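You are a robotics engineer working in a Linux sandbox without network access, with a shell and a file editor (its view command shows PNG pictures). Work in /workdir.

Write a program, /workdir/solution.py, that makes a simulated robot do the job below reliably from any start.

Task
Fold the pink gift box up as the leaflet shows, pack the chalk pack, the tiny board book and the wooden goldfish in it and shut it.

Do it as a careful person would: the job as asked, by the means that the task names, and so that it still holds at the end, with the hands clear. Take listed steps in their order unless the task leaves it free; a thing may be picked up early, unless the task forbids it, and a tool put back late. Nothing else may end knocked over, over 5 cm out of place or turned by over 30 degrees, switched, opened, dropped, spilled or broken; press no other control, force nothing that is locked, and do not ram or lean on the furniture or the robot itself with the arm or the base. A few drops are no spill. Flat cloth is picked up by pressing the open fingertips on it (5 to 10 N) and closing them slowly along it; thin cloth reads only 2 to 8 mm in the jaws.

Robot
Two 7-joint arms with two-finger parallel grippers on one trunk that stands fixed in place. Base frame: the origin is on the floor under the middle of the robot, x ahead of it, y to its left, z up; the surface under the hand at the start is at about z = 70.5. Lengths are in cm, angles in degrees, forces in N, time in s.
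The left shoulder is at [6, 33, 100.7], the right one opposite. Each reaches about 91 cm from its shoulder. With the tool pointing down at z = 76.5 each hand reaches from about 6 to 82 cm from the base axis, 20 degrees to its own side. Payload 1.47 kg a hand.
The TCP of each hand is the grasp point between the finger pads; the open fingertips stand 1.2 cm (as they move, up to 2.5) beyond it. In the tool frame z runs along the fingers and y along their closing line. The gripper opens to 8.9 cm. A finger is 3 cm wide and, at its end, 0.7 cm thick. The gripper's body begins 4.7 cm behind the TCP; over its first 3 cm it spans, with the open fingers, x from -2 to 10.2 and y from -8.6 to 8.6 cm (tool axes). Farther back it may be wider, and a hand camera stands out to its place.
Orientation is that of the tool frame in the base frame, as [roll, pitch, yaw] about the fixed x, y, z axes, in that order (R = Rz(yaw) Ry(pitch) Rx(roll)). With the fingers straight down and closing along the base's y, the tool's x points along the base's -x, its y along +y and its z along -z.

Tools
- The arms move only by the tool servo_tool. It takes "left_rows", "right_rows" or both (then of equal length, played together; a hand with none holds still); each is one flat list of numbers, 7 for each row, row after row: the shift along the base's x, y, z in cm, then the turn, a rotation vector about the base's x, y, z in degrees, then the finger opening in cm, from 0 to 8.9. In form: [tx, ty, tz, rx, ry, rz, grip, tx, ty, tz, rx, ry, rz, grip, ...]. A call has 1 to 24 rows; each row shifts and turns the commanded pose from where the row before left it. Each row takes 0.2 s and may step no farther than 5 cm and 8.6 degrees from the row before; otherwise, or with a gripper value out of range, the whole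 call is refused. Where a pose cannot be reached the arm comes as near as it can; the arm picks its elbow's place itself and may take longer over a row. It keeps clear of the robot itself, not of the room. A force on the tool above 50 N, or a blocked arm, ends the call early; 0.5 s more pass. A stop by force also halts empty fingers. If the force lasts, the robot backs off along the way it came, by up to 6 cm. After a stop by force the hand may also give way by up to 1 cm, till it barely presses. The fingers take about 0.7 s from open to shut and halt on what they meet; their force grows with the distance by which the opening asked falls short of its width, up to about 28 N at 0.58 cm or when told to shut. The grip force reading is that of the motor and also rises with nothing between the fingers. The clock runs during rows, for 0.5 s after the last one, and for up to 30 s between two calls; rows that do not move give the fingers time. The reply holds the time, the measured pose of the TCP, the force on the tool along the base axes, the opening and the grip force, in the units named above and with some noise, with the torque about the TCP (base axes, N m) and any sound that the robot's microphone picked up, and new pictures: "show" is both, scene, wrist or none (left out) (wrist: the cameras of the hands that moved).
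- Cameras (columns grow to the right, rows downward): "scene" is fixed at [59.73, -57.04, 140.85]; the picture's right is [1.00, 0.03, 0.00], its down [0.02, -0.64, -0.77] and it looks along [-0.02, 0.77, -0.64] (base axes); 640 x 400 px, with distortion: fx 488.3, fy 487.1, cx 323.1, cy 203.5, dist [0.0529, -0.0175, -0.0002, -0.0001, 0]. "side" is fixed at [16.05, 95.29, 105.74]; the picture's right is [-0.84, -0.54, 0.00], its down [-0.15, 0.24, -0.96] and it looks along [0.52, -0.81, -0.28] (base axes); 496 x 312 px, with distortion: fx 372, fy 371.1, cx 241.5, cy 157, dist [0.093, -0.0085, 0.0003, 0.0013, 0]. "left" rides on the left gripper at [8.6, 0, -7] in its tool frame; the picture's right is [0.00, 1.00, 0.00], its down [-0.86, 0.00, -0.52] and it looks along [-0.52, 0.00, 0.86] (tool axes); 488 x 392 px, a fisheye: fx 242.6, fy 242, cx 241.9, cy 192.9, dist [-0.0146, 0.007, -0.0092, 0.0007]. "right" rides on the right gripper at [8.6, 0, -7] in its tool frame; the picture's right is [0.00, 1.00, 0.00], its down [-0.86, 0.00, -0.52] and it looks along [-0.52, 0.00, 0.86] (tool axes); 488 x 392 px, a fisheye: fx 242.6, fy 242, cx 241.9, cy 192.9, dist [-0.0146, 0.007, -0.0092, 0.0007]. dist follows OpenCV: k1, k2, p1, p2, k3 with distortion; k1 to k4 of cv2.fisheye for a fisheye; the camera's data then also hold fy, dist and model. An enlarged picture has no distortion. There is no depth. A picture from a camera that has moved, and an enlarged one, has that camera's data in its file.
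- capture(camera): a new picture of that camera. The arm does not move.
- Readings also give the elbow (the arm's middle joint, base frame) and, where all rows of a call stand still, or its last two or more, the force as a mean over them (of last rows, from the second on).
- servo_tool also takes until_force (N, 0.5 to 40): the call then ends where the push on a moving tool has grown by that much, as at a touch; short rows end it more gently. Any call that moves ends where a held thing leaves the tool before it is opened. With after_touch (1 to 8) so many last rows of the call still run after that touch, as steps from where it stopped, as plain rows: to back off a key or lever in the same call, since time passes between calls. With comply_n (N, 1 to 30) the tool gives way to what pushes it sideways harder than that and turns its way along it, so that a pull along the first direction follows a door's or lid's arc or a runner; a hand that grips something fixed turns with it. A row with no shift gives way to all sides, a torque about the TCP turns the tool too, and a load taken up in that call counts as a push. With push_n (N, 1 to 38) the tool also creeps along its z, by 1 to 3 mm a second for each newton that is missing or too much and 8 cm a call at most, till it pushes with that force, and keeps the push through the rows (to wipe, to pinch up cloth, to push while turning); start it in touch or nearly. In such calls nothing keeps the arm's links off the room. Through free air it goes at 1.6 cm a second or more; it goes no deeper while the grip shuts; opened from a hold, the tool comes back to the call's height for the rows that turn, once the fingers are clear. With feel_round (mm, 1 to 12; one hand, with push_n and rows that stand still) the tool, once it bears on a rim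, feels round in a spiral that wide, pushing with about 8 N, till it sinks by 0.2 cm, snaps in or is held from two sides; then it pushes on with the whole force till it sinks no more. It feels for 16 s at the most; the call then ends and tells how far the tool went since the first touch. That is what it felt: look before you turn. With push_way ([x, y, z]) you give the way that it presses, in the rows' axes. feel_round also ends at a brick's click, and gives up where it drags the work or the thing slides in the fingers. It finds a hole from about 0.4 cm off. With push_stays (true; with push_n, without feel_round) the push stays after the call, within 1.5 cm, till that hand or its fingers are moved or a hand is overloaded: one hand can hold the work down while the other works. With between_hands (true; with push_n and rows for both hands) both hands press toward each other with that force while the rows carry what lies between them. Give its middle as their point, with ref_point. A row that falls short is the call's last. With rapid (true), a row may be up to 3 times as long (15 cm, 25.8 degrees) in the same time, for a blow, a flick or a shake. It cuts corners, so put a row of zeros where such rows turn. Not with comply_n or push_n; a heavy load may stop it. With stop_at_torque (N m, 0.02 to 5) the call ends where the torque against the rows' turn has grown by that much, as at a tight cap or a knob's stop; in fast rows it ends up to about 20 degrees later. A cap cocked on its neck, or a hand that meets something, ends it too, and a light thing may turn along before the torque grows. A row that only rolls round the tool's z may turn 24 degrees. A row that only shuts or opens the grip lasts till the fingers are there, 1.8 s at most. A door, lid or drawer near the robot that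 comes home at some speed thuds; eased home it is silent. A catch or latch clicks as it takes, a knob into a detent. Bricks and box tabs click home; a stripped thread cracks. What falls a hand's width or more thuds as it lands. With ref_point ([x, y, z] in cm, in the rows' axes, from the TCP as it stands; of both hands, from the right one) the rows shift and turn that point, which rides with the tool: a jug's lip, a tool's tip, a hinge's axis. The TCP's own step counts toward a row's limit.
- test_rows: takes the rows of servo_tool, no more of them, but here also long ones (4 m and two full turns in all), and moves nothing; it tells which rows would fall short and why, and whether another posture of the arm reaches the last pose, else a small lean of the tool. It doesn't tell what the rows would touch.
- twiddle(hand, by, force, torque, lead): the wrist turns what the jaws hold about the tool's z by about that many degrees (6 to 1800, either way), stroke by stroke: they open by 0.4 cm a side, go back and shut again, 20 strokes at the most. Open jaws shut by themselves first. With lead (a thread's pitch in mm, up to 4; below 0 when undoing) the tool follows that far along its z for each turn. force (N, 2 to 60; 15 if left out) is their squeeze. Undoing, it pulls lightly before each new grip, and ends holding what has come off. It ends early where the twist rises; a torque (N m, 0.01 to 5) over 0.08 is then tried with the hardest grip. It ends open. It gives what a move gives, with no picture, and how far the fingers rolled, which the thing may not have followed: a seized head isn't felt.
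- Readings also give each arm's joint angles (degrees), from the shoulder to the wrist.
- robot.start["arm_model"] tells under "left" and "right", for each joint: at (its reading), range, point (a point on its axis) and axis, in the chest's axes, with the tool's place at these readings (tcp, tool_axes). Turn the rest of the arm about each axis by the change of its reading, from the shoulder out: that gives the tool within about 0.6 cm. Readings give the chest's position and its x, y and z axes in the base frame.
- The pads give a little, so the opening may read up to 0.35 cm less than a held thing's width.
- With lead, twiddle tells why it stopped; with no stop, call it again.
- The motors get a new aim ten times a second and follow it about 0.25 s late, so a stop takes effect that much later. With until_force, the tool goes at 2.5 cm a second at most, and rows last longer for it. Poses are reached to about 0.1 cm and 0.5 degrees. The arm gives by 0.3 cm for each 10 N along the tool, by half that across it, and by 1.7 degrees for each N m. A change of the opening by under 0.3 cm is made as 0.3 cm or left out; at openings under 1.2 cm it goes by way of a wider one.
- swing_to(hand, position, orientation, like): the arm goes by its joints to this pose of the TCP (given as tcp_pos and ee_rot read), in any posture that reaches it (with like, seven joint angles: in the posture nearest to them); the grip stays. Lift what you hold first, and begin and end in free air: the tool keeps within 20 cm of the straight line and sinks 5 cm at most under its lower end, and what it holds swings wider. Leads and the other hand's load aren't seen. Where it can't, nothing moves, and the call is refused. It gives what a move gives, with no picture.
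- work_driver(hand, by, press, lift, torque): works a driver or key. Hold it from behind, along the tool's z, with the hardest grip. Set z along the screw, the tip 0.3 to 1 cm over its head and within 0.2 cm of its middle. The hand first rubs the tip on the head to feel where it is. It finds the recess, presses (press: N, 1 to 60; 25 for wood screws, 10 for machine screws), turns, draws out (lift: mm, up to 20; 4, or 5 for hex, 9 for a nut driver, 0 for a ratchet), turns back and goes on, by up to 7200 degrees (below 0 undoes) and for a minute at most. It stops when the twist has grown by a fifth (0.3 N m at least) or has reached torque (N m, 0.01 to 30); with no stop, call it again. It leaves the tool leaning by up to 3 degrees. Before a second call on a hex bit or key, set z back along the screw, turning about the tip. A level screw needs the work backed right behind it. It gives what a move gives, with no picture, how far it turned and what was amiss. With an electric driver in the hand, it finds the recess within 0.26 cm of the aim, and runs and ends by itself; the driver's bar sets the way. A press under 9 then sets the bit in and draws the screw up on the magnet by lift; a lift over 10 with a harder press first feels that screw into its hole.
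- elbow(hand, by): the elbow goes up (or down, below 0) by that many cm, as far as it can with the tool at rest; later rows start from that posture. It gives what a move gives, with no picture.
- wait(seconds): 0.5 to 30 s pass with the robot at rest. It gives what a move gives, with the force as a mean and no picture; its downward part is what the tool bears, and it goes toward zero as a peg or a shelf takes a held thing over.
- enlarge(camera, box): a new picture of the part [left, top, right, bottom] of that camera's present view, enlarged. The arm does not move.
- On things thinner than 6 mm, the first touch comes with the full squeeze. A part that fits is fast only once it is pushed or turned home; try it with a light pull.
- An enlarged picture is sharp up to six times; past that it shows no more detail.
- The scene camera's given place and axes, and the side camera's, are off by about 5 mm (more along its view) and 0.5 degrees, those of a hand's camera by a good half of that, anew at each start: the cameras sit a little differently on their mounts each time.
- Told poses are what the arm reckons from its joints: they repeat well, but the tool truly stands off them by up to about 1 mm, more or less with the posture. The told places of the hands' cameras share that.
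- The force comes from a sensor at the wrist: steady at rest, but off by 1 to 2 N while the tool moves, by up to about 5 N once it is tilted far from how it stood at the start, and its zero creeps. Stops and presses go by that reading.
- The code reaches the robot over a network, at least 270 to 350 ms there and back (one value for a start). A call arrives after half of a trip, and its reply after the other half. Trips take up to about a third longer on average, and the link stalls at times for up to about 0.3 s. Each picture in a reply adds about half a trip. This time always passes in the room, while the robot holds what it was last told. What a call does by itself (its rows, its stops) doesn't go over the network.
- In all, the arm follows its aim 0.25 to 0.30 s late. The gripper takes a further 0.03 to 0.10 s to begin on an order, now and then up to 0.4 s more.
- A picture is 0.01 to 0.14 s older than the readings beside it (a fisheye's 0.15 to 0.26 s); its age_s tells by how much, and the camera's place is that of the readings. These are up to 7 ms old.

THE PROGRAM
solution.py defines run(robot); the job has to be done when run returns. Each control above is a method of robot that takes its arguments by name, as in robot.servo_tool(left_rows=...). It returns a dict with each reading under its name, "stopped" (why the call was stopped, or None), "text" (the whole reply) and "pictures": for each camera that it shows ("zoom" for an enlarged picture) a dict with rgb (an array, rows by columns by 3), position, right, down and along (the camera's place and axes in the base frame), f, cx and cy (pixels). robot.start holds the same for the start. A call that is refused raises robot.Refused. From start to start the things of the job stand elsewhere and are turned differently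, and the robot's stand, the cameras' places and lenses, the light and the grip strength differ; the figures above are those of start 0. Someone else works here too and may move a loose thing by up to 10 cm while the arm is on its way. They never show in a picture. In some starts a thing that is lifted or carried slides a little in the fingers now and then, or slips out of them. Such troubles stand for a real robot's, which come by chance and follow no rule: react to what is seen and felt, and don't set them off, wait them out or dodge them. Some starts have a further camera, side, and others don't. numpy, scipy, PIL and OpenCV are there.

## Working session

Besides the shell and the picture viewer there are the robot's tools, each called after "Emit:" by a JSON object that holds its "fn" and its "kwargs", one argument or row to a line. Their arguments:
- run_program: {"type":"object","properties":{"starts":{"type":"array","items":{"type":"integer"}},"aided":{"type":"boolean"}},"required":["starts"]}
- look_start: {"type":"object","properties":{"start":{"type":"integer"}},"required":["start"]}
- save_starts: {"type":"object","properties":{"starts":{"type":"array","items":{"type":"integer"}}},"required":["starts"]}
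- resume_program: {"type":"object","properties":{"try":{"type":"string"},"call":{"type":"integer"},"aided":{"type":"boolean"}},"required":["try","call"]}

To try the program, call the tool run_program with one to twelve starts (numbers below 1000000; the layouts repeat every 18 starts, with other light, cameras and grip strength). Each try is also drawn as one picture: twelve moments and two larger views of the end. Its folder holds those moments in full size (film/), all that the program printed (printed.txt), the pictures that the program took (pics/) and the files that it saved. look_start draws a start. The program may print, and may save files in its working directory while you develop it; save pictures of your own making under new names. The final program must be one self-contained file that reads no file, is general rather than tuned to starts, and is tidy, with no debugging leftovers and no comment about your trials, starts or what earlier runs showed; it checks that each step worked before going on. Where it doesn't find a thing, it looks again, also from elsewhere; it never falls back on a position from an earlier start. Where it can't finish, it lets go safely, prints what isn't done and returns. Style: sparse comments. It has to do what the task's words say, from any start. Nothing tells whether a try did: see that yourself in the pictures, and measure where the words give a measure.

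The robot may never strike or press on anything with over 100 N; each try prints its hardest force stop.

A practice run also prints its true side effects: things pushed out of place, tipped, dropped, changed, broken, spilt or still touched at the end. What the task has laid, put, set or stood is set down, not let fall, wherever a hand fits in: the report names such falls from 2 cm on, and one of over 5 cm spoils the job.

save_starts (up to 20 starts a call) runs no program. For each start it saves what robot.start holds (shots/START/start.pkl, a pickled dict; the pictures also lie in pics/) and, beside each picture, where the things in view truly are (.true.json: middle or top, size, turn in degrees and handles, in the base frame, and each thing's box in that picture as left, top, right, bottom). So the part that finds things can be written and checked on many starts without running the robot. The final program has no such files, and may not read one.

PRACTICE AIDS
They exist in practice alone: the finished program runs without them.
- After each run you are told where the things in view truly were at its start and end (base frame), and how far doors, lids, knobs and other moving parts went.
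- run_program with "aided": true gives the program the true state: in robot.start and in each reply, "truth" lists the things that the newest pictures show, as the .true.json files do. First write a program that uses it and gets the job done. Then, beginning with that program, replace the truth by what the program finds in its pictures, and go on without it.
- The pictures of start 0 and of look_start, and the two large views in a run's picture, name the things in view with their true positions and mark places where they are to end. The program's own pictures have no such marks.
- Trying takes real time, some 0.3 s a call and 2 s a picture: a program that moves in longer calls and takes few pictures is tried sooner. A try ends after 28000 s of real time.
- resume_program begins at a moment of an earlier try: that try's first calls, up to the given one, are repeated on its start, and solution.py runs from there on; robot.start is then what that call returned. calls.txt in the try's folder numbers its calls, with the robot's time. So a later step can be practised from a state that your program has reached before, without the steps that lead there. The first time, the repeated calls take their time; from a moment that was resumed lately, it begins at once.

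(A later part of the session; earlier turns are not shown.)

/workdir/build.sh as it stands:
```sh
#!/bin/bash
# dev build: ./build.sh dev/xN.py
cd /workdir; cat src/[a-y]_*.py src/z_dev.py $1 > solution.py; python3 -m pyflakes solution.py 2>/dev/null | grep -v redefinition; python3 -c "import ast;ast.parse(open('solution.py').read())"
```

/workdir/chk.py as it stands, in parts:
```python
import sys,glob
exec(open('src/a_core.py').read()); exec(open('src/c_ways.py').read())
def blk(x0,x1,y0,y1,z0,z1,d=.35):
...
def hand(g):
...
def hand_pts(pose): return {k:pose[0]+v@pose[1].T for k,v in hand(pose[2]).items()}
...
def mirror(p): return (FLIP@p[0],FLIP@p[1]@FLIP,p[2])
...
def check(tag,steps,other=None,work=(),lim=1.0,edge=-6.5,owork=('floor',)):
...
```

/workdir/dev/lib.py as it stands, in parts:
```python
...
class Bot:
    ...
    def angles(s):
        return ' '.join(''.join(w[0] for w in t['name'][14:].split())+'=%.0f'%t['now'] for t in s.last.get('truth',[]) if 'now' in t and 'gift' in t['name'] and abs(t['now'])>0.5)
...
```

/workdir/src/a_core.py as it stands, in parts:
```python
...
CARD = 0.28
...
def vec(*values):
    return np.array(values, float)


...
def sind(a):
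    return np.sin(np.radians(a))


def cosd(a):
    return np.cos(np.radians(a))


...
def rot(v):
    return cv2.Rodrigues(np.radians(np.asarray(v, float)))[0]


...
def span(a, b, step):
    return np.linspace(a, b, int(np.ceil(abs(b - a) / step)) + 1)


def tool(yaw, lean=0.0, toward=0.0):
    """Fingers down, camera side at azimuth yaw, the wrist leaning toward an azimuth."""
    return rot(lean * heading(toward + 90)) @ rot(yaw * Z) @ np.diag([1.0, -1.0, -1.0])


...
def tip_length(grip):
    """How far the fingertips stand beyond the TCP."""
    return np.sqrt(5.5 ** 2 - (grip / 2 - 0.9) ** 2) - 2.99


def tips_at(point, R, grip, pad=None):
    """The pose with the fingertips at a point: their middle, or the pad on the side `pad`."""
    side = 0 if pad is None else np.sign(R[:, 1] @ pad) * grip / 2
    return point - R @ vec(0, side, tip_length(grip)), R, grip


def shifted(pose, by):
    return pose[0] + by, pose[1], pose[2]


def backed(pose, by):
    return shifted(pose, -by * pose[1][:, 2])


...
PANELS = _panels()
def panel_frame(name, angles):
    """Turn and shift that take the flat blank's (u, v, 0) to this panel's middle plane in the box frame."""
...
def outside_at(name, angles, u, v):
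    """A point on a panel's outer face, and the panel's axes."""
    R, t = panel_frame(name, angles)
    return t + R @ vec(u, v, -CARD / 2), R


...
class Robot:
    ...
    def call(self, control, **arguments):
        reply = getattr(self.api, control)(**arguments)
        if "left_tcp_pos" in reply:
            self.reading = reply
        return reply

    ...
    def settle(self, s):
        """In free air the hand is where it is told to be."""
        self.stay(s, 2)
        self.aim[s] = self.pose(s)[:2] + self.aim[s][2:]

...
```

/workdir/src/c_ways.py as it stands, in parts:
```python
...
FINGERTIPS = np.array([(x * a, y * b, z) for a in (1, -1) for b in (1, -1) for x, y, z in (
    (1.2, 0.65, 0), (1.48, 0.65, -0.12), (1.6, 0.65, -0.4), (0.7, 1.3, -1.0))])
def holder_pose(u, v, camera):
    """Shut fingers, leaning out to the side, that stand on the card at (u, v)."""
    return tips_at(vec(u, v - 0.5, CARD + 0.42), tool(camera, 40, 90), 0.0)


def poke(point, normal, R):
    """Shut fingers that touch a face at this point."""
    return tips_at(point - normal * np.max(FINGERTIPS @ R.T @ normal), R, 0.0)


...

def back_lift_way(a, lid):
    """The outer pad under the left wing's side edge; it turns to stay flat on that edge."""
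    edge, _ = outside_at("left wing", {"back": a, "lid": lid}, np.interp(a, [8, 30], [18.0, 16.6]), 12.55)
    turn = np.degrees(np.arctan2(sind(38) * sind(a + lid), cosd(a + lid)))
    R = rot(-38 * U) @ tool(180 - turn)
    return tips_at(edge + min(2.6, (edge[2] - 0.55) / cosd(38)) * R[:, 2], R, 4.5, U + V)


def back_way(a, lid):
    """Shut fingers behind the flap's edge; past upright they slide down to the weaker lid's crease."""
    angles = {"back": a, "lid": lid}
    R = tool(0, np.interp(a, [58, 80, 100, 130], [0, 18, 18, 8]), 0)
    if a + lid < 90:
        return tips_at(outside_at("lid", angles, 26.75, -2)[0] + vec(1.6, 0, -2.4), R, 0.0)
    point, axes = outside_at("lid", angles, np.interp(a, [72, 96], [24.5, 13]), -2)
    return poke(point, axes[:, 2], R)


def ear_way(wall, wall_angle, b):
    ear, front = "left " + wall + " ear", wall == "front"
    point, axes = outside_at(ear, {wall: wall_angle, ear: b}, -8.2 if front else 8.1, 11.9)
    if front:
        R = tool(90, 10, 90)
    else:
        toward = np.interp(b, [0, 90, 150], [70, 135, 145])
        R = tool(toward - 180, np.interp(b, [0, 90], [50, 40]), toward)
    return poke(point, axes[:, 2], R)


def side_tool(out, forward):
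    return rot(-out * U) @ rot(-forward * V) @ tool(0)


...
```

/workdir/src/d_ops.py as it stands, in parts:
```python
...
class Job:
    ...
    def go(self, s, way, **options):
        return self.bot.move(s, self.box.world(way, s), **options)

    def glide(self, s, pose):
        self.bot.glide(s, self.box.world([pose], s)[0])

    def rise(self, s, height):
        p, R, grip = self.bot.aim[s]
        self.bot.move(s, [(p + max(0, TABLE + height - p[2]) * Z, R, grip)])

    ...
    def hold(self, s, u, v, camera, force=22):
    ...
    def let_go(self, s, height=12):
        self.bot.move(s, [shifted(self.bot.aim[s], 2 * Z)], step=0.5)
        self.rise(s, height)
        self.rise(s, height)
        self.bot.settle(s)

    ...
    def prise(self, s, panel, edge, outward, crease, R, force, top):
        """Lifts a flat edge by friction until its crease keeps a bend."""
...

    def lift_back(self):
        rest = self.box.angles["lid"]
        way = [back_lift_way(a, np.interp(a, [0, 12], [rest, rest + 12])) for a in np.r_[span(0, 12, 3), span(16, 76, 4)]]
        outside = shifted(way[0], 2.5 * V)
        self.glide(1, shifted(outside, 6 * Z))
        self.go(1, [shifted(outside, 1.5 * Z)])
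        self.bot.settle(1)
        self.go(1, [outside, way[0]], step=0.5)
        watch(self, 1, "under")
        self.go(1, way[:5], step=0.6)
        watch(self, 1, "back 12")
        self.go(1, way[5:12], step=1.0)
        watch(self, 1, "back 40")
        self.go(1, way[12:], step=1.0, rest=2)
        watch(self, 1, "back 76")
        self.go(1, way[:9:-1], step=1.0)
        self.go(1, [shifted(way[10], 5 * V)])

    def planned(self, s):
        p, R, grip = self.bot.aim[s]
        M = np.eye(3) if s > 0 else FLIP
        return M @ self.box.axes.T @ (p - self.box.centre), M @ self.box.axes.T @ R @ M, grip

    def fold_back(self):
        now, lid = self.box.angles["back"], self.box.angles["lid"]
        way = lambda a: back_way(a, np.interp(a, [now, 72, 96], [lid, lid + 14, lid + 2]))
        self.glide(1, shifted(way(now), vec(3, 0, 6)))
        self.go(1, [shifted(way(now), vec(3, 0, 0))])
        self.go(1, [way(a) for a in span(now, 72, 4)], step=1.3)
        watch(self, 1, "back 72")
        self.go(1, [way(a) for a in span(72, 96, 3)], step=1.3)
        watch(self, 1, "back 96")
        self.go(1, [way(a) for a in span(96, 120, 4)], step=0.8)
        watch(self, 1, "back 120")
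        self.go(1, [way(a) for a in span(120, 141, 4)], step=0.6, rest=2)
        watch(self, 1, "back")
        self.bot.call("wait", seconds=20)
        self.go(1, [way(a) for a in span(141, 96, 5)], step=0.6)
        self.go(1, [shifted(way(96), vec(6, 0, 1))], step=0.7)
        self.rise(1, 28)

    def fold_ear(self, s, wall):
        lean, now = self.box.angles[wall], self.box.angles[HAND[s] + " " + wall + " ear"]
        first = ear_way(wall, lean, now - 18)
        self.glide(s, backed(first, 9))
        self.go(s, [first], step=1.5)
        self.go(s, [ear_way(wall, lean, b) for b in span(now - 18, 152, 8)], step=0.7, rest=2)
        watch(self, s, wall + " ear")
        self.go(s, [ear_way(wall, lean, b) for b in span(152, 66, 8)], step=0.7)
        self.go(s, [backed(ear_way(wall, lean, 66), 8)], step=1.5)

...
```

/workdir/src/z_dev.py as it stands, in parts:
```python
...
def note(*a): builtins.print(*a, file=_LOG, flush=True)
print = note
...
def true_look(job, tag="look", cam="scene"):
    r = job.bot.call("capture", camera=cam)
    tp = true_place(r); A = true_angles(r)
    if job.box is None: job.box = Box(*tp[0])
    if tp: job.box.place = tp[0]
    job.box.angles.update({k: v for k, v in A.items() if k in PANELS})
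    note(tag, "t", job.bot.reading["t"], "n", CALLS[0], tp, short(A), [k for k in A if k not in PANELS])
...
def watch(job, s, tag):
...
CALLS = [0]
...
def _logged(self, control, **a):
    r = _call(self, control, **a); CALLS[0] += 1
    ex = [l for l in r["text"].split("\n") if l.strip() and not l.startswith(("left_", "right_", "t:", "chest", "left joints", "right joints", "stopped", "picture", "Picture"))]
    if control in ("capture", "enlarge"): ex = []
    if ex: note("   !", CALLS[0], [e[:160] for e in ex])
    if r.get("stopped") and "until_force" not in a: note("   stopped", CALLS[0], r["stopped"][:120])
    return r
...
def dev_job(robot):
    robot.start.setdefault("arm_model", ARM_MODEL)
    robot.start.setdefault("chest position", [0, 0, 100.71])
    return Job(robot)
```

```bash
cd /workdir; python3 - <<'E'
s=open('src/c_ways.py').read()
a=s.index('def back_lift_way'); b=s.index('def ear_way')
s=s[:a]+'''def back_lift_way(a, lid):
    """The outer pad under the flap's left edge; it turns to stay flat on that edge."""
    edge, _ = outside_at("flap", {"back": a, "lid": lid}, np.interp(a, [0, 62], [23.0, 24.2]), 7.2)
    R = rot(-34 * U) @ tool(180 - np.degrees(np.arctan2(sind(34) * sind(a + lid), cosd(a + lid))))
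    return tips_at(edge + min(2.6, (edge[2] - 0.55) / cosd(34)) * R[:, 2], R, 4.0, U + V)


def back_way(a, lid, u, lean=0.0):
    """Shut fingers behind the lid with their tips at u; short of upright their side meets the flap's edge."""
    edge, axes = outside_at("lid", {"back": a, "lid": lid}, 26.75, -2)
    R = tool(0, lean, 0)
    if a + lid + lean < 90:
        return tips_at(edge + R @ vec(1.6, 0, 27.15 - u), R, 0.0)
    return poke(edge - (26.75 - u) * axes[:, 0], axes[:, 2], R)


'''+s[b:]
open('src/c_ways.py','w').write(s)
s=open('src/d_ops.py').read()
a=s.index('    def lift_back'); b=s.index('    def planned')
s=s[:a]+'''    def lift_back(self):
        rest = self.box.angles["lid"]
        way = [back_lift_way(a, np.interp(a, [0, 15], [rest, rest + 20])) for a in np.r_[span(0, 15, 3), span(19, 63, 4)]]
        outside = shifted(way[0], 2.5 * V)
        self.glide(1, shifted(outside, 6 * Z))
        self.go(1, [shifted(outside, 1.5 * Z)])
        self.bot.settle(1)
        self.go(1, [outside, way[0]], step=0.5)
        watch(self, 1, "under")
        self.go(1, way[:6], step=0.8)
        watch(self, 1, "back 15")
        self.go(1, way[6:12], step=1.2)
        watch(self, 1, "back 40")
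        self.go(1, way[12:], step=1.2, rest=2)
        watch(self, 1, "back 63")
        self.go(1, way[:5:-1], step=1.2)
        self.go(1, [shifted(way[6], 5 * V)])

'''+s[b:]
a=s.index('    def fold_back'); b=s.index('    def fold_ear')
s=s[:a]+'''    def fold_back(self):
        now, lid = self.box.angles["back"], self.box.angles["lid"]

        def stroke(start, end, n):
            return [back_way(*key) for key in np.linspace(start, end, n)]

        keys = (now, lid, 23.2, 0), (60, lid + 17, 24, 0), (95, lid + 19, 25, 0), (76, lid + 10, 24, 22), (78, lid + 2, 13, 22), (141, lid + 3, 13, 6)
        first = back_way(*keys[0])
        self.glide(1, shifted(first, vec(3, 0, 7)))
        self.go(1, [shifted(first, vec(3, 0, 0))])
        for i in range(5):
            self.go(1, stroke(keys[i], keys[i + 1], 12), step=1.3 if i < 4 else 0.6)
            watch(self, 1, "back %d" % keys[i + 1][0])
        self.bot.call("wait", seconds=20)
        way = stroke(keys[5], keys[4], 12)
        self.go(1, way + [shifted(way[-1], 3 * U)], step=0.6)
        self.rise(1, 28)

'''+s[b:]
open('src/d_ops.py','w').write(s)
s=open('src/z_dev.py').read()
s=s.replace('"picture", "Picture"))]','"picture", "Picture", "stops so far"))]')
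s=s.replace('''note("   stopped", CALLS[0], r["stopped"][:120])''','''note("   stopped", CALLS[0], r["stopped"][:90])
    if r.get("stopped") and "limit" in r["stopped"]: raise SystemExit''')
s+='''
def need(job, **k):
    for n, (lo, hi) in k.items():
        if not lo <= job.box.angles[n.replace("_", " ")] <= hi: note("UNMET", n); raise SystemExit
def guarded(f):
    def run(robot):
        try: f(robot)
        except SystemExit: pass
    return run
'''
open('src/z_dev.py','w').write(s)
E
cat > c1.py <<'E'
exec(open('chk.py').read())
H=lambda u,v,c=180: mirror(holder_pose(u,v,c))
L=lambda a: np.interp(a,[0,15],[11,31])
for a in (0,4,8,15,30,45,63):
  check('lift %d'%a,[(a,back_lift_way(a,L(a)),{'front':83,'back':a,'lid':L(a)})],H(-1.2,2),['flap'],lim=1.0)
for k in ((30,15,23.2,0),(60,32,24,0),(95,34,25,0),(76,25,24,22),(77,21,18,22),(78,17,13,22),(110,18,13,14),(141,18,13,6)):
  check('back %d'%k[0],[(0,back_way(*k),{'front':83,'back':k[0],'lid':k[1]})],H(0,14.2),['lid','flap'],owork=('right inner','right outer','right top'),lim=1.0)
E
python3 c1.py
cat > dev/x4.py <<'E'
@guarded
def run(robot):
    job = dev_job(robot); bot = job.bot
    true_look(job)
    job.lift_back(); job.rise(1, 26); true_look(job, "BACKLIFT"); need(job, back=(15, 60))
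    job.let_go(-1, 12)
    job.hold(-1, 0, 14.2, 180, 26); true_look(job)
    job.fold_back(); true_look(job, "BACK"); need(job, back=(70, 100), lid=(0, 30))
    job.let_go(-1, 16)
    job.glide(-1, shifted(holder_pose(-1.2, 4, 180), 12 * Z))
    job.hold(-1, -1.2, 4, 180); true_look(job)
    job.fold_ear(1, "back"); job.rise(1, 16); true_look(job, "BEAR")
    job.fold_ear(1, "front"); job.rise(1, 16); true_look(job, "FEAR")
    job.prise(1, "left inner", vec(0, 20.82, 0), V, "left inner", tool(180), 8.5, 48); job.rise(1, 8); true_look(job, "PRISED")
E
./build.sh dev/x4.py
```

```text
lift 0 | hands 16.4@0 | f+/lid 0.0@0; f+/table 0.1@0; f-/lid 0.5@0; f+/left wing 0.5@0
lift 4 | hands 16.2@4 | f+/lid 0.0@4; f-/lid 0.2@4; f+/left wing 0.5@4; link/flap 0.9@4
lift 8 | hands 16.4@8 | f+/lid 0.0@8; f-/lid 0.5@8; f+/left wing 0.6@8; link/flap 0.7@8
lift 15 | hands 15.2@15 | f+/lid 0.0@15; link/flap 0.5@15; f+/left wing 0.5@15; f-/lid 1.0@15
lift 30 | hands 13.3@30 | f+/lid 0.0@30; link/flap 0.3@30; f+/left wing 0.6@30
lift 45 | hands 11.5@45 | f+/lid 0.0@45; link/flap 0.3@45; f+/left wing 0.6@45
lift 63 | hands 10.4@63 | f+/lid 0.0@63; link/flap 0.3@63; f+/left wing 0.7@63
back 30 | hands 20.8@0 | link/flap 0.3@0
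back 60 | hands 15.8@0 | 
back 95 | hands 14.2@0 | 
back 76 | hands 15.4@0 | 
back 77 | hands 12.8@0 | 
back 78 | hands 11.3@0 | blackbox/flap 0.9@0
back 110 | hands 9.1@0 | 
back 141 | hands 7.5@0 | f+/back 0.9@0; f-/back 0.9@0; other f+/right back ear 1.0@0
```

Emit:
{"fn": "resume_program", "kwargs": {
  "try": "023_start2",
  "call": 78,
  "aided": true
}}

```text
start 2: the program ran to its end; ended at 281 s after 47 calls; force stops 0; side effects: gift box right side is still touched; gift box right roll is still touched; picture: runs/025_start2/film.png
truly, at the start (base frame, cm): pink gift box middle [50.4, 26.2, 70.6], turned -85.0 degrees; chalk pack middle [53.6, -12.2, 71.9], turned -98.0 degrees; pink gift box inside top [50.8, 26.3, 70.8], turned -85.0 degrees; tiny board book middle [48.6, -22.7, 71.9], turned -81.0 degrees; wooden goldfish middle [44.8, -11.4, 71.9], turned -85.0 degrees; pink gift box right outer wall middle [51.3, 14.5, 70.6], turned to -0.0 degrees (shut 90.0, open 0.0); pink gift box front wall middle [42.1, 25.6, 70.6], turned to 0.0 degrees (shut 90.0, open 0.0); pink gift box right front ear middle [43.1, 14.7, 70.6], turned to -0.0 degrees (shut 90.0, open 0.0); pink gift box right wall top middle [51.6, 11.3, 70.6], turned to 0.0 degrees (shut 90.0, open 0.0); pink gift box back wall middle [58.7, 26.9, 70.6], turned to -0.0 degrees (shut 90.0, open 0.0); pink gift box right back ear middle [59.4, 16.0, 70.6], turned to 0.0 degrees (shut 90.0, open 0.0); pink gift box right inner wall middle [51.8, 8.1, 70.6], turned to 0.0 degrees (shut 90.0, open 0.0); wooden play tray middle [48.8, -18.2, 71.2], turned -93.0 degrees; pink gift box left outer wall middle [49.4, 37.9, 70.6], turned to -0.0 degrees (shut 90.0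, open 0.0); pink gift box left front ear middle [41.4, 36.4, 70.6], turned to -0.0 degrees (shut 90.0, open 0.0); pink gift box left back ear middle [57.6, 37.7, 70.6], turned to 0.0 degrees (shut 90.0, open 0.0)
truly, at the end (base frame, cm): pink gift box middle [42.4, 22.0, 70.6], turned -89.0 degrees; chalk pack middle [53.6, -12.2, 71.9], turned -98.0 degrees; pink gift box inside top [42.8, 22.0, 70.8], turned -89.0 degrees; tiny board book middle [48.6, -22.7, 71.9], turned -81.0 degrees; wooden goldfish middle [44.8, -11.4, 71.9], turned -85.0 degrees; pink gift box right wall top middle [42.5, 7.0, 70.6], turned to 0.1 degrees (shut 90.0, open 0.0); pink gift box right inner wall middle [42.5, 3.9, 70.7], turned to 0.0 degrees (shut 90.0, open 0.0); pink gift box right outer wall middle [42.5, 10.3, 70.6], turned to -0.0 degrees (shut 90.0, open 0.0); pink gift box right front ear middle [36.4, 11.1, 73.3], turned to -1.2 degrees (shut 90.0, open 0.0); pink gift box right back ear middle [49.5, 11.2, 72.9], turned to 0.0 degrees (shut 90.0, open 0.0); pink gift box right lid wing middle [49.5, 12.3, 80.4], turned to 0.0 degrees (shut 90.0, open 0.0); pink gift box tuck flap middle [46.9, 22.1, 87.7], turned to -1.3 degrees (shut 90.0, open 0.0); pink gift box front wall middle [36.3, 22.0, 73.4], turned to 76.6 degrees (shut 90.0, open 0.0); pink gift box back wall middle [49.4, 22.1, 73.0], turned to 55.0 degrees (shut 90.0, open 0.0); pink gift box lid middle [49.4, 22.1, 80.4], turned to 54.0 degrees (shut 90.0, open 0.0); left birch drawer middle [53.1, 14.4, 59.1], slid to 0.0 (shut 0.0, open 30.4)
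truly, parts that move: pink gift box right outer wall turns from 90 (shut) to 0 (open) degrees: -0 at the start, -0 to 0.1 on the way, -0 at the end; pink gift box front wall turns from 90 (shut) to 0 (open) degrees: 0 at the start, 0 to 83.1 on the way, 76.6 at the end; pink gift box right front ear turns from 90 (shut) to 0 (open) degrees: -0 at the start, -1.2 to -0 on the way, -1.2 at the end; pink gift box right wall top turns from 90 (shut) to 0 (open) degrees: 0 at the start, 0 to 0.2 on the way, 0.1 at the end; pink gift box back wall turns from 90 (shut) to 0 (open) degrees: -0 at the start, -0 to 97.8 on the way, 55 at the end; pink gift box right back ear turns from 90 (shut) to 0 (open) degrees: 0 at the start, 0 to 0 on the way, 0 at the end; pink gift box right inner wall turns from 90 (shut) to 0 (open) degrees: 0 at the start, 0 to 0 on the way, 0 at the end; pink gift box left outer wall turns from 90 (shut) to 0 (open) degrees: -0 at the start, -0 to 0.1 on the way, 0 at the end
```

```bash
cd /workdir; ./lg | cut -c1-220
```

```text
== runs/025_start2
look t 166.1 n 1 (array([42.4 , 22.2 ,  1.17]), 0, 70.6) front=83 lfe=-1 lw=1 lid=12 rfe=-1 []
  under      err [ 0.07  0.32 -0.01] [-0.  0.  0.] F [ 0.3  3.2 -0.3] w 4.07 | front=83 lfe=-1 lw=1 lid=12 rfe=-1 | d [ 0.   0.  -0.2] tilt 0 n 6
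  back 15    err [-0.05  0.09 -0.07] [-0. -0. -0.] F [ 0.6  0.9 -1.8] w 4.05 | back=14 flap=-1 front=83 lfe=-1 lw=1 lid=34 rfe=-1 | d [ 0.1  0.  -0.8] tilt 0 n 8
  back 40    err [-0.02  0.08 -0.1 ] [-0.  0. -0.] F [ 1.3  0.1 -1.1] w 4.05 | back=38 flap=-1 front=83 lfe=-1 lw=1 lid=36 rfe=-1 | d [ 0.1  0.  -0.8] tilt 0 n 10
  back 63    err [ 0.01  0.16 -0.08] [ 0. -0.  0.] F [1.5 0.4 0.1] w 4.00 | back=62 front=83 lfe=-1 lw=1 lid=36 rfe=-1 | d [ 0.1  0.  -0.7] tilt 0 n 12
BACKLIFT t 198.1 n 16 (array([42.5 , 22.2 ,  0.34]), 0, 70.6) back=28 front=83 lfe=-1 lid=16 rfe=-1 []
hold [-4.64 -6.64 23.31]
hold [-3.85 -4.51 25.69]
hold [-1.64 -1.36 25.4 ]
look t 217.9 n 29 (array([42.4 , 22.  ,  0.66]), 0, 70.7) back=27 front=83 lw=1 rfe=-1 []
  back 60    err [0.05 0.04 0.13] [-0. -0.  0.] F [1.  0.3 0.4] w 0.00 | back=61 flap=2 front=83 lw=1 lid=30 rfe=-1 | d [0. 0. 0.] tilt 0 n 34
  back 95    err [0.   0.12 0.09] [-0. -0.  0.] F [ 0.8 -0.2  0.3] w 0.00 | back=98 flap=2 front=83 lw=1 lid=31 rfe=-1 | d [0. 0. 0.] tilt 0 n 36
  back 76    err [0.04 0.07 0.12] [-0. -0. -0.] F [ 0.3 -0.4  0.5] w 0.00 | back=77 flap=2 front=83 lw=1 lid=25 rfe=-1 | d [0. 0. 0.] tilt 0 n 38
  back 78    err [0.03 0.08 0.12] [ 0. -0. -0.] F [ 0.8 -0.2  1.6] w 0.00 | back=42 flap=1 lw=1 lid=86 rfe=-1 | d [0.  0.  0.1] tilt 0 n 40
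  back 141   err [ 0.58 -0.01  1.3 ] [ 0. -1. -0.] F [-1.3  3.6 24.4] w 0.00 | back=96 flap=-4 front=76 lw=1 lid=85 rfe=-1 | d [0. 0. 0.] tilt 0 n 42
BACK t 280.4 n 47 (array([42.4 , 22.  ,  0.66]), 0, 70.7) back=55 flap=-1 front=77 lid=54 rfe=-1 []
UNMET back
```

```bash
cd /workdir; python3 - <<'E'
s=open('src/c_ways.py').read()
s=s.replace("np.interp(a, [0, 62], [23.0, 24.2]), 7.2)","np.interp(a, [0, 62], [23.5, 24.5]), 7.2)")
a=s.index('def ear_way'); b=s.index('def side_tool')
s=s[:a]+'''def ear_way(wall, wall_angle, b):
    """Shut fingers low on the ear, where their push hardly tilts its wall."""
    ear, front = "left " + wall + " ear", wall == "front"
    point, axes = outside_at(ear, {wall: wall_angle, ear: b}, -6.7 if front else 6.7, 12.1)
    if front:
        R = tool(np.interp(b, [0, 150], [120, 60]), 20, np.interp(b, [0, 150], [150, 60]))
    else:
        toward = np.interp(b, [0, 90, 150], [70, 135, 145])
        R = tool(toward - 180, np.interp(b, [0, 90], [50, 40]), toward)
    pose = poke(point, axes[:, 2], R)
    return shifted(pose, max(0, 0.7 - np.min(FINGERTIPS @ R[2]) - (pose[0] + tip_length(0) * R[:, 2])[2]) * Z)


'''+s[b:]
open('src/c_ways.py','w').write(s)
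s=open('src/d_ops.py').read()
a=s.index('    def fold_back'); b=s.index('    def fold_ear')
s=s[:a]+'''    def push_back(self, keys, dwell):
        way = [back_way(*key) for a, b in zip(keys, keys[1:]) for key in np.linspace(a, b, 12)]
        self.glide(1, shifted(way[0], vec(3, 0, max(7, 24 - way[0][0][2]))))
        self.go(1, [shifted(way[0], 3 * U)])
        self.go(1, way, step=1.3, rest=2)
        watch(self, 1, "back")
        self.bot.call("wait", seconds=dwell)
        self.go(1, [pose for pose in way[::-1] if pose[0][0] < 9] + [shifted(way[0], 2 * U)], step=1.3)
        self.rise(1, 26)

    def fold_back(self):
        now, lid = self.box.angles["back"], self.box.angles["lid"]
        self.push_back([(now, lid, 23.0, 0), (60, lid + 15, 23.6, 0), (95, lid + 15, 24.4, 0), (128, lid + 15, 25.4, 0)], 5)

    def crease_back(self):
        now, lid = self.box.angles["back"], self.box.angles["lid"]
        self.push_back([(now, lid, 12, max(15, 112 - now - lid)), (100, lid, 12, 15), (143, lid, 11.6, 5)], 20)

'''+s[b:]
open('src/d_ops.py','w').write(s)
E
cat > c1.py <<'E'
exec(open('chk.py').read())
H=lambda u,v,c=180: mirror(holder_pose(u,v,c))
for w in (76,86):
  A={'front':w,'back':w,'lid':16}
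  check('bear',[(a,ear_way('back',w,a),{**A,'left back ear':a}) for a in range(-15,156,17)],H(-1.2,4),['left back ear'])
  A['left back ear']=88
  check('fear',[(a,ear_way('front',w,a),{**A,'left front ear':a}) for a in range(-15,156,17)],H(-1.2,4),['left front ear'])
E
python3 c1.py
cat > dev/x4.py <<'E'
@guarded
def run(robot):
    job = dev_job(robot); bot = job.bot
    true_look(job); job.box.angles["lid"] = 16
    job.fold_back(); true_look(job, "BACK"); need(job, back=(60, 100), lid=(0, 30))
    job.crease_back(); true_look(job, "BACK"); need(job, back=(70, 100), lid=(0, 30))
    job.let_go(-1, 16)
    job.glide(-1, shifted(holder_pose(-1.2, 4, 180), 12 * Z))
    job.hold(-1, -1.2, 4, 180); true_look(job)
E
./build.sh dev/x4.py
```

```text
bear | hands 7.2@155 | cam/left wing 0.2@36; f+/left outer 0.4@19; f-/left outer 0.5@36; f-/table 0.7@-15; f+/table 0.7@-15; cam/lid 0.8@155; f+/floor 0.9@155; f-/floor 0.9@155; body/front 1.0@121; blackbox/left front ear 1.0@155; f+/left top 1.0@19
fear | hands 7.5@155 | f+/left outer 0.8@19; f-/left outer 0.9@36; link/left front ear 0.9@2; f+/table 0.9@19; f-/table 1.0@19
bear | hands 7.4@155 | body/front 0.0@121; cam/lid 0.0@138; cam/flap 0.0@138; cam/left wing 0.0@53; other blackbox/right wing 0.0@-15; body/left front ear 0.1@121; f+/left outer 0.4@19; f-/left outer 0.5@53; f+/floor 0.5@155; f-/floor 0.5@155; link/front 0.6@104; f-/table 0.7@-15; f+/table 0.7@-15; link/left front ear 0.7@104; blackbox/left front ear 1.0@155; f+/left top 1.0@19
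fear | hands 7.5@155 | link/left wing 0.0@138; body/left wing 0.0@138; other blackbox/right wing 0.0@-15; body/lid 0.1@155; body/flap 0.1@155; link/lid 0.2@155; wrist/flap 0.5@155; f+/left back ear 0.6@121; f-/left outer 0.7@36; link/left back ear 0.7@138; f+/left outer 0.8@36; f+/floor 0.9@155; f-/floor 0.9@155; f-/table 1.0@19
```

Emit:
{"fn": "resume_program", "kwargs": {
  "try": "025_start2",
  "call": 107,
  "aided": true
}}

```text
start 2: the program ran to its end; ended at 321 s after 36 calls; force stops 0; side effects: gift box is still touched; gift box right dust is still touched; gift box flap is still touched; picture: runs/026_start2/film.png
truly, at the start (base frame, cm): pink gift box middle [50.4, 26.2, 70.6], turned -85.0 degrees; chalk pack middle [53.6, -12.2, 71.9], turned -98.0 degrees; pink gift box inside top [50.8, 26.3, 70.8], turned -85.0 degrees; tiny board book middle [48.6, -22.7, 71.9], turned -81.0 degrees; wooden goldfish middle [44.8, -11.4, 71.9], turned -85.0 degrees; pink gift box right outer wall middle [51.3, 14.5, 70.6], turned to -0.0 degrees (shut 90.0, open 0.0); pink gift box front wall middle [42.1, 25.6, 70.6], turned to 0.0 degrees (shut 90.0, open 0.0); pink gift box right front ear middle [43.1, 14.7, 70.6], turned to -0.0 degrees (shut 90.0, open 0.0); pink gift box right wall top middle [51.6, 11.3, 70.6], turned to 0.0 degrees (shut 90.0, open 0.0); pink gift box back wall middle [58.7, 26.9, 70.6], turned to -0.0 degrees (shut 90.0, open 0.0); pink gift box right back ear middle [59.4, 16.0, 70.6], turned to 0.0 degrees (shut 90.0, open 0.0); pink gift box right inner wall middle [51.8, 8.1, 70.6], turned to 0.0 degrees (shut 90.0, open 0.0); wooden play tray middle [48.8, -18.2, 71.2], turned -93.0 degrees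; pink gift box left outer wall middle [49.4, 37.9, 70.6], turned to -0.0 degrees (shut 90.0, open 0.0); pink gift box left front ear middle [41.4, 36.4, 70.6], turned to -0.0 degrees (shut 90.0, open 0.0); pink gift box left back ear middle [57.6, 37.7, 70.6], turned to 0.0 degrees (shut 90.0, open 0.0)
truly, at the end (base frame, cm): pink gift box middle [42.5, 22.1, 70.6], turned -90.0 degrees; chalk pack middle [53.6, -12.2, 71.9], turned -98.0 degrees; pink gift box inside top [42.9, 22.1, 70.8], turned -90.0 degrees; tiny board book middle [48.6, -22.7, 71.9], turned -81.0 degrees; wooden goldfish middle [44.8, -11.4, 71.9], turned -85.0 degrees; pink gift box front wall middle [36.6, 22.1, 73.5], turned to 79.9 degrees (shut 90.0, open 0.0); pink gift box right outer wall middle [42.5, 10.3, 70.7], turned to 0.5 degrees (shut 90.0, open 0.0); pink gift box right front ear middle [36.5, 11.2, 73.4], turned to -1.1 degrees (shut 90.0, open 0.0); pink gift box right lid wing middle [48.7, 12.4, 76.4], turned to 19.7 degrees (shut 90.0, open 0.0); pink gift box lid middle [49.2, 22.1, 76.9], turned to 110.1 degrees (shut 90.0, open 0.0); pink gift box right wall top middle [42.5, 7.1, 70.7], turned to 0.1 degrees (shut 90.0, open 0.0); pink gift box back wall middle [50.5, 22.1, 72.0], turned to 27.0 degrees (shut 90.0, open 0.0); pink gift box tuck flap middle [43.6, 22.1, 82.2], turned to -1.2 degrees (shut 90.0, open 0.0); pink gift box right back ear middle [50.3, 11.2, 71.9], turned to -0.4 degrees (shut 90.0, open 0.0); pink gift box right inner wall middle [42.4, 3.9, 70.7], turned to 0.0 degrees (shut 90.0, open 0.0); pink gift box left front ear middle [36.5, 32.9, 73.4], turned to -1.1 degrees (shut 90.0, open 0.0)
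truly, parts that move: pink gift box right outer wall turns from 90 (shut) to 0 (open) degrees: -0 at the start, -0 to 2.4 on the way, 0.5 at the end; pink gift box front wall turns from 90 (shut) to 0 (open) degrees: 0 at the start, 0 to 83.1 on the way, 79.9 at the end; pink gift box right front ear turns from 90 (shut) to 0 (open) degrees: -0 at the start, -1.2 to -0 on the way, -1.1 at the end; pink gift box right wall top turns from 90 (shut) to 0 (open) degrees: 0 at the start, 0 to 0.2 on the way, 0.1 at the end; pink gift box back wall turns from 90 (shut) to 0 (open) degrees: -0 at the start, -0 to 142.1 on the way, 27 at the end; pink gift box right back ear turns from 90 (shut) to 0 (open) degrees: 0 at the start, -12.5 to 0 on the way, -0.4 at the end; pink gift box right inner wall turns from 90 (shut) to 0 (open) degrees: 0 at the start, 0 to 0 on the way, 0 at the end; pink gift box left outer wall turns from 90 (shut) to 0 (open) degrees: -0 at the start, -0 to 0.1 on the way, 0 at the end
```

```bash
cd /workdir; ./lg | cut -c1-220; sed -n '1,2p;104,108p' runs/025_start2/calls.txt
```

```text
== runs/026_start2
look t 218.2 n 1 (array([42.4 , 22.  ,  0.66]), 0, 70.7) back=27 front=83 lw=1 rfe=-1 []
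  back       err [-0.06 -0.1  -0.09] [-0. -0.  0.] F [ 0.4 -0.2  0.4] w 0.00 | back=128 flap=2 front=83 lw=1 lid=31 rfe=-1 | d [0. 0. 0.] tilt 0 n 7
BACK t 256.5 n 12 (array([42.4 , 22.  ,  0.66]), 0, 70.6) back=74 flap=2 front=83 lid=18 rfe=-1 []
  back       err [ 0.25 -0.22  0.14] [-0. -0.  0.] F [3.2 1.3 8.5] w 0.00 | back=141 flap=2 front=82 lid=22 rbe=-8 rfe=-1 | d [0. 0. 0.] tilt 0 n 17
BACK t 299.1 n 22 (array([42.4 , 22.  ,  0.66]), 0, 70.7) back=86 flap=2 front=81 lid=18 rbe=-1 rfe=-1 []
hold [-4.46 -5.96 19.62]
hold [-2.47 -2.88 21.11]
hold [-2.59 -3.08 22.01]
look t 320.5 n 36 (array([42.5, 22.1,  0. ]), 0, 70.6) back=27 flap=-1 front=80 lfe=-1 lid=110 rfe=-1 rw=20 []
1 0.2 s capture
2 5.7 s swing_to
104 214.2 s servo_tool
105 216.1 s servo_tool
106 217.9 s servo_tool
107 218.2 s capture
108 223.9 s servo_tool
```

```bash
cd /workdir; cat > opt.py <<'E'
exec(open('chk.py').read())
from scipy.ndimage import distance_transform_edt, map_coordinates
import itertools, functools
G=0.25; LO=vec(-24,-30,-1); N=(200,240,150)
def field(ang,skip=(),other=None):
    g=np.ones(N,bool)
    def put(p):
        i=np.round((p-LO)/G).astype(int); i=i[((i>=0)&(i<N)).all(1)]; g[tuple(i.T)]=False
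    for n in PANELS:
        if n in skip: continue
        R,t=panel_frame(n,ang); O=np.array(PANELS[n][3],float)
        m=np.zeros((600,600),np.uint8); cv2.fillPoly(m,[np.round((O+30)*10).astype(np.int32)],1)
        y,x=np.nonzero(m); put(t+np.c_[x/10-30,y/10-30,0*x]@R.T)
    if other is not None:
        for p in hand_pts(other).values(): put(p)
    return distance_transform_edt(g).astype(np.float32)*G-0.14
@functools.lru_cache(None)
def parts(g):
    P=hand(g); f=np.r_[P['f+'],P['f-']]; t=tip_length(g)
    return f[f[:,2]<t-2.5][::5], np.concatenate([v[::3] for k,v in P.items() if k[0]!='f'])
def clear(pose,fields):
    f,b=parts(round(pose[2],1)); p=pose[0]+b@pose[1].T
    i=np.clip(np.round((p-LO)/G).astype(int),0,np.array(N)-1)
    return min(min(F[tuple(i.T)].min() for F in fields),p[:,2].min()-0.3)
E
cat > o1.py <<'E'
exec(open('opt.py').read())
S=[{'front':84,'back':88,'lid':21},{'front':74,'back':74,'lid':8}]
F=[field(s) for s in S]
print('holder')
for u,v in((-1.2,4),(-1.5,5.5),(-2,5.5)):
  for L,T in((40,90),(42,100),(42,108),(45,100),(48,100)):
    R=tool(T+90,L,T); p=tips_at(vec(u,v-.5,.7),R,0.)
    print((u,v,L,T),'%.1f'%clear(mirror(p),F),'%.1f'%min(clear(mirror(backed(p,d)),F) for d in(2,4,6,8,11)),end=' | ')
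  print()
hold=mirror(tips_at(vec(-1.5,5,.7),tool(190,42,100),0.))
for wall,bs in(('back',(-15,15,45,75,105,130,155)),('front',(-15,15,45,75,105,130,155))):
  ear='left '+wall+' ear'
  for b in bs:
    ex={'left back ear':88} if wall=='front' else {}
    F=[field({**s,ear:b,**ex},other=hold) for s in S]
    pt,ax=outside_at(ear,{wall:82,ear:b},-6.7 if wall=='front' else 6.7,12.1); res=[]
    for yaw,L,T in itertools.product(range(-60,150,15),range(10,56,8),range(20,200,15)):
        R=tool(yaw,L,T)
        if R[:,2]@ax[:,2]<0.12: continue
        res.append((round(float(clear(poke(pt,ax[:,2],R),F)),1),yaw,L,T))
    res.sort(reverse=True); best={}
    for r in res: best.setdefault(r[1],r)
    print(wall,b,' '.join('%d:%.1f(%d,%d)'%(y,r[0],r[2],r[3]) for y,r in sorted(best.items()) if r[0]>.5))
E
time python3 o1.py
```

```text
holder
(-1.2, 4, 40, 90) -0.1 -0.1 | (-1.2, 4, 42, 100) 0.2 0.4 | (-1.2, 4, 42, 108) -0.1 -0.1 | (-1.2, 4, 45, 100) 0.1 0.4 | (-1.2, 4, 48, 100) 0.1 0.4 | 
(-1.5, 5.5, 40, 90) -0.1 0.1 | (-1.5, 5.5, 42, 100) 0.2 0.7 | (-1.5, 5.5, 42, 108) -0.1 0.2 | (-1.5, 5.5, 45, 100) 0.1 0.5 | (-1.5, 5.5, 48, 100) 0.1 0.4 | 
(-2, 5.5, 40, 90) 0.1 -0.1 | (-2, 5.5, 42, 100) -0.1 0.6 | (-2, 5.5, 42, 108) -0.1 0.1 | (-2, 5.5, 45, 100) -0.1 0.2 | (-2, 5.5, 48, 100) -0.1 0.1 | 
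back -15 -60:1.3(50,35) -45:1.3(50,50) -30:1.6(42,20) -15:1.6(42,20) 0:1.5(42,35) 15:1.3(42,50) 30:1.2(42,50) 45:1.3(42,20) 60:1.5(42,20) 75:1.3(50,20) 90:1.4(42,50) 105:1.3(50,20) 120:1.2(50,50) 135:1.3(50,20)
back 15 -60:1.6(50,80) -45:1.5(50,80) -30:1.5(50,80) -15:1.5(50,80) 0:1.5(50,80) 15:1.5(50,80) 30:1.4(42,50) 45:1.4(42,65) 60:1.5(42,20) 75:1.6(42,35) 90:1.5(50,35) 105:1.6(50,50) 120:1.5(50,65) 135:1.5(50,80)
back 45 -60:1.2(50,65) -45:1.8(50,110) -30:1.8(50,110) -15:1.6(50,110) 0:1.5(50,110) 15:1.6(50,110) 30:1.4(50,110) 45:1.6(50,110) 60:1.5(42,65) 75:1.7(42,110) 90:1.7(42,110) 105:1.7(42,80) 120:1.4(42,80) 135:1.5(42,95)
back 75 -30:1.8(50,110) -15:2.0(50,125) 0:2.1(42,125) 15:2.1(42,140) 30:1.9(50,140) 45:1.5(50,125) 60:1.2(50,125) 75:1.0(42,95) 90:1.6(42,110) 105:1.5(42,80) 120:1.4(42,95) 135:1.8(42,95)
back 105 -15:0.9(50,110) 0:1.6(50,110) 15:1.9(50,125) 30:1.3(50,125) 120:1.0(50,80) 135:0.9(50,95)
back 130 0:0.8(26,155) 15:1.5(50,125) 30:0.7(34,140)
back 155 30:0.6(50,125)
front -15 -60:1.7(50,155) -45:1.8(50,170) -30:2.0(50,185) -15:2.1(50,170) 0:2.2(50,185) 15:2.1(50,185) 30:2.1(50,185) 45:1.8(42,170) 60:1.7(42,185) 75:1.7(42,185) 90:1.7(42,170) 105:1.6(42,155) 120:1.5(42,170) 135:1.5(42,170)
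front 15 -60:2.1(50,155) -45:2.1(50,155) -30:2.2(50,155) -15:2.1(50,155) 0:2.2(50,155) 15:1.9(50,170) 30:1.7(50,170) 45:1.9(42,110) 60:1.7(50,155) 75:1.6(50,155) 90:1.6(50,155) 105:1.6(50,170) 120:1.7(42,155) 135:1.7(42,170)
front 45 -60:2.4(50,125) -45:2.4(50,125) -30:2.3(50,125) -15:2.2(50,125) 0:2.1(50,140) 15:2.2(42,95) 30:1.9(50,125) 45:1.9(50,110) 60:1.8(50,140) 75:1.8(50,140) 90:1.8(50,155) 105:1.9(42,140) 120:1.8(42,155) 135:1.9(42,95)
front 75 -60:2.4(50,125) -45:2.2(50,125) -30:2.1(50,125) -15:2.1(50,125) 0:2.4(42,95) 15:2.1(50,110) 30:1.9(50,125) 45:2.0(50,125) 60:2.2(42,95) 75:2.2(42,110) 90:2.2(42,125) 105:1.9(42,125) 120:2.0(42,95) 135:2.2(42,95)
front 105 -60:1.6(50,110) -45:1.1(42,125) -30:1.1(50,125) -15:0.9(50,125) 0:1.9(50,110) 15:2.1(50,110) 30:2.1(50,110) 45:2.2(42,110) 60:2.2(42,110) 75:2.1(42,110) 90:1.9(42,110) 105:1.8(42,110) 120:1.7(42,110) 135:1.7(42,110)
front 130 -60:0.7(50,110) 0:1.1(50,95) 15:1.9(50,95) 30:1.7(50,95) 45:1.7(50,110) 60:1.5(50,110) 75:1.6(42,95) 90:1.2(42,95) 105:1.3(42,95) 120:1.3(42,95) 135:0.9(50,95)
front 155 15:1.2(50,95) 30:1.1(50,95) 45:0.9(50,95) 60:0.6(50,95) 75:0.6(10,110) 105:0.7(42,95)
real	0m21.818s
user	0m16.376s
sys	0m2.921s
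```

```bash
cd /workdir; python3 - <<'E'
s=open('src/c_ways.py').read()
a=s.index('def ear_way')
s=s[:a]+'''def clamp_pose(grip):
    """The front wall between the fingers, the inner fingertip on the floor."""
    return tips_at(vec(-5.4, 2.6, CARD + 0.62), tool(90, 26, 90), grip)


def ear_way(wall, wall_angle, b):
    """Shut fingers low on the ear, where their push hardly tilts its wall."""
    ear, front = "left " + wall + " ear", wall == "front"
    point, axes = outside_at(ear, {wall: wall_angle, ear: b}, -7.4 if front else 7.1, 12.1)
    toward = np.interp(b, [90, 150], [110, 95]) if front else np.interp(b, [0, 70, 150], [62, 118, 128])
    return poke(point, axes[:, 2], tool(20, 48, toward))


def side_tool(out):
    return rot(-out * U) @ rot(-18 * V) @ tool(180)


def side_angles(a, b):
    top = max(min(b / 6, 15), b - 100)
    return {"left outer": a, "left top": top, "left inner": b - top}


def side_way(a, b):
    """Shut fingers behind the inner wall, with the outer wall raised by a and the inner one by b more."""
    edge, axes = outside_at("left inner", side_angles(a, b), 0.4, 20.82)
    R = side_tool(np.interp(a + b, [70, 140], [36, 0]))
    if R[:, 2] @ axes[:, 2] < 0:
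        return tips_at(edge + min(2.4, (edge[2] - 1.15) / -R[2, 2]) * R[:, 2] + 1.33 * np.sign(R[1, 1]) * R[:, 1], R, 0.0)
    return poke(edge - 1.8 * axes[:, 1], axes[:, 2], R)


def side_fork_way(b):
    """The inner finger presses the inner wall down while the outer one backs the outer wall."""
    point, axes = outside_at("left inner", side_angles(90, b), 0.4, 15.31 + np.interp(b, [90, 180], [3.5, 4.2]))
    R = side_tool(0)
    point = point - 1.3 * abs(R[:, 0] @ axes[:, 2]) * axes[:, 2]
    return tips_at(point, R, np.interp(b, [90, 120, 180], [9.5, 9.1, 8.97]) - point[1], -V)
'''
open('src/c_ways.py','w').write(s)
E
cat > c1.py <<'E'
exec(open('chk.py').read())
C=mirror(clamp_pose(.28))
for w,l in ((76,10),(88,21)):
  A={'front':90,'back':w,'lid':l}; ow=('floor','front')
  check('bear',[(a,ear_way('back',w,a),{**A,'left back ear':a}) for a in range(-15,156,17)],C,['left back ear'],owork=ow)
  A['left back ear']=88
  check('fear',[(a,ear_way('front',90,a),{**A,'left front ear':a}) for a in range(-15,156,17)],C,['left front ear'],owork=ow)
  A['left front ear']=88
  check('slift',[((a,b),side_way(a,b),{**A,**side_angles(a,b)}) for a,b in((0,30),(0,40),(10,50),(25,50),(40,50),(60,50),(90,50),(90,70),(90,88))],C,['left inner'],owork=ow)
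  check('fork',[(a,side_fork_way(a),{**A,**side_angles(90,a)}) for a in range(90,181,15)],C,['left inner','left outer','left top','left front ear','left back ear'],owork=ow)
A.update(side_angles(90,180)); check('clamp2',[(g,clamp_pose(g),A) for g in(0.28,3)],None,['floor','front'])
E
python3 c1.py
```

```text
bear | hands 8.4@155 | f-/table 0.1@-15; other link/front 0.1@-15; f+/table 0.4@-15; other body/front 0.5@-15; cam/left wing 0.6@155
fear | hands 6.6@155 | other link/front 0.1@-15; other body/front 0.5@-15; f-/front 0.9@155; f+/left back ear 0.9@121; f-/left back ear 0.9@121
slift | hands 2.1@(90, 88) | f+/table -0.3@(0, 30); f-/table 0.0@(0, 30); other link/front 0.1@(0, 30); other body/front 0.5@(0, 30)
fork | hands 2.5@120 | link/left outer 0.1@180; link/left inner 0.1@180; other link/front 0.1@90; link/left top 0.2@165; link/left front ear 0.4@180; other body/front 0.5@90
bear | hands 8.5@155 | other link/front 0.1@-15; other body/front 0.5@-15; f-/table 0.7@-15; body/left front ear 0.7@155; f-/left outer 0.8@36; f-/floor 0.9@155
fear | hands 6.6@155 | other link/front 0.1@-15; other body/front 0.5@-15; f+/left back ear 0.6@121; f-/left back ear 0.7@121; f-/front 0.9@155
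slift | hands 2.1@(90, 88) | f+/table -0.3@(0, 30); blackbox/flap 0.0@(90, 70); f-/table 0.0@(0, 30); other link/front 0.1@(0, 30); other body/front 0.5@(0, 30); body/flap 0.6@(90, 50)
fork | hands 2.5@120 | blackbox/lid 0.0@135; blackbox/flap 0.0@90; blackbox/left wing 0.0@150; link/left outer 0.1@180; link/left inner 0.1@180; other link/front 0.1@90; link/left top 0.2@165; link/left front ear 0.4@180; other body/front 0.5@90; body/flap 0.9@90
clamp2  | link/front 0.1@0.28; f+/table 0.3@0.28; f-/table 0.3@0.28; body/left inner 0.4@0.28; body/front 0.5@0.28; body/left top 0.5@3; body/left front ear 1.0@0.28
```

```bash
cd /workdir; python3 - <<'E'
s=open('src/c_ways.py').read()
a=s.index('def clamp_pose'); b=s.index('def ear_way')
s=s[:a]+'''def clamp_pose(grip):
    return tips_at(vec(-5.4, 4.2, 3.2), tool(90, 30, 90), grip)


'''+s[b:]
a=s.index('def side_tool')
s=s[:a]+'''def side_tool(out, forward=15):
    return rot(-out * U) @ rot(-forward * V) @ tool(180)


def side_angles(a, b):
    top = max(min(b / 6, 15), b - 100)
    return {"left outer": a, "left top": top, "left inner": b - top}


def side_way(a, b):
    """Shut fingers behind the inner wall, with the outer wall raised by a and the inner one by b more."""
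    edge, axes = outside_at("left inner", side_angles(a, b), -1.5, 20.82)
    R = side_tool(np.interp(a + b, [70, 140], [36, 0]), np.interp(a + b, [50, 120], [0, 15]))
    if R[:, 2] @ axes[:, 2] < 0:
        back = edge + 1.33 * R[:, 1]
        return tips_at(back + min(2.4, (back[2] - 0.6) / -R[2, 2]) * R[:, 2], R, 0.0)
    return poke(edge - 1.8 * axes[:, 1], axes[:, 2], R)


def side_fork_way(b):
    """The inner finger presses the inner wall down while the outer one backs the outer wall."""
    point, axes = outside_at("left inner", side_angles(90, b), -1.2, 15.31 + np.interp(b, [90, 180], [3.5, 3.9]))
    R = side_tool(0)
    point = point - 1.3 * abs(R[:, 0] @ axes[:, 2]) * axes[:, 2]
    return tips_at(point, R, np.interp(b, [90, 120, 180], [9.5, 9.1, 8.97]) - point[1], -V)
'''
open('src/c_ways.py','w').write(s)
E
sed -i 's/((76,10),(88,21))/((78,12),(87,19))/' c1.py; python3 c1.py; python3 -c "
exec(open('chk.py').read())
for a,b in((0,30),(0,35),(10,50),(40,50),(50,50),(60,50)): p=side_way(a,b); print((p[0]+p[1][:,2]*tip_length(0)).round(2), p[1][:,1].round(2), outside_at('left inner',side_angles(a,b),0,20.82)[0].round(2))"
```

```text
bear | hands 10.2@155 | other link/front 0.2@-15; f-/table 0.2@-15; f+/table 0.5@-15; cam/left wing 0.7@155; other f+/right front ear 0.9@-15; other f-/right front ear 0.9@-15
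fear | hands 8.3@155 | other link/front 0.2@-15; f+/left back ear 0.9@121; f-/front 0.9@155; f-/left back ear 0.9@121; other f+/right front ear 0.9@-15; other f-/right front ear 0.9@-15
slift | hands 4.4@(90, 88) | other link/front 0.2@(0, 30); f+/table 0.2@(0, 30); f-/table 0.6@(0, 30); other f+/right front ear 0.9@(0, 30); other f-/right front ear 0.9@(0, 30)
fork | hands 4.9@90 | link/left outer 0.1@180; link/left inner 0.1@180; other link/front 0.2@90; link/left top 0.2@165; link/left front ear 0.4@180; other f+/right front ear 0.9@90; other f-/right front ear 0.9@90
bear | hands 10.0@155 | other link/front 0.2@-15; f-/table 0.7@-15; body/left front ear 0.8@155; f-/left outer 0.8@36; cam/left wing 0.9@155; other f+/right front ear 0.9@-15; other f-/right front ear 0.9@-15; f-/floor 0.9@155; f+/table 1.0@-15
fear | hands 8.3@155 | other link/front 0.2@-15; f+/left back ear 0.6@121; f-/left back ear 0.7@121; f-/front 0.9@155; other f+/right front ear 0.9@-15; other f-/right front ear 0.9@-15
slift | hands 4.4@(90, 88) | other link/front 0.2@(0, 30); blackbox/flap 0.2@(90, 70); f+/table 0.2@(0, 30); f-/table 0.6@(0, 30); other f+/right front ear 0.9@(0, 30); other f-/right front ear 0.9@(0, 30)
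fork | hands 4.9@90 | link/left outer 0.1@180; link/left inner 0.1@180; other link/front 0.2@90; link/left top 0.2@165; blackbox/flap 0.3@90; link/left front ear 0.4@180; other f+/right front ear 0.9@90; other f-/right front ear 0.9@90
clamp2  | link/front 0.2@0.28; f+/left inner 0.4@0.28; link/left inner 0.5@0.28; f+/left top 0.5@0.28; f-/left inner 0.6@0.28; link/left top 0.6@0.28; f-/left top 0.7@0.28; f+/left front ear 0.8@0.28; f-/left front ear 0.8@0.28; link/left front ear 1.0@0.28
[-1.5  20.17  0.6 ] [ 0.    0.81 -0.59] [ 0.   20.15  2.83]
[-1.5  19.62  0.6 ] [ 0.    0.81 -0.59] [ 0.   19.9   3.25]
[-1.5  18.2   3.91] [ 0.    0.81 -0.59] [ 0.   18.06  6.06]
[-1.5  14.65  8.08] [ 0.    0.9  -0.43] [ 0.   13.87  9.88]
[-1.5  13.09  8.96] [ 0.    0.94 -0.35] [ 0.   12.1  10.61]
[-1.5  11.49  9.56] [ 0.    0.96 -0.27] [ 0.   10.23 11.02]
```

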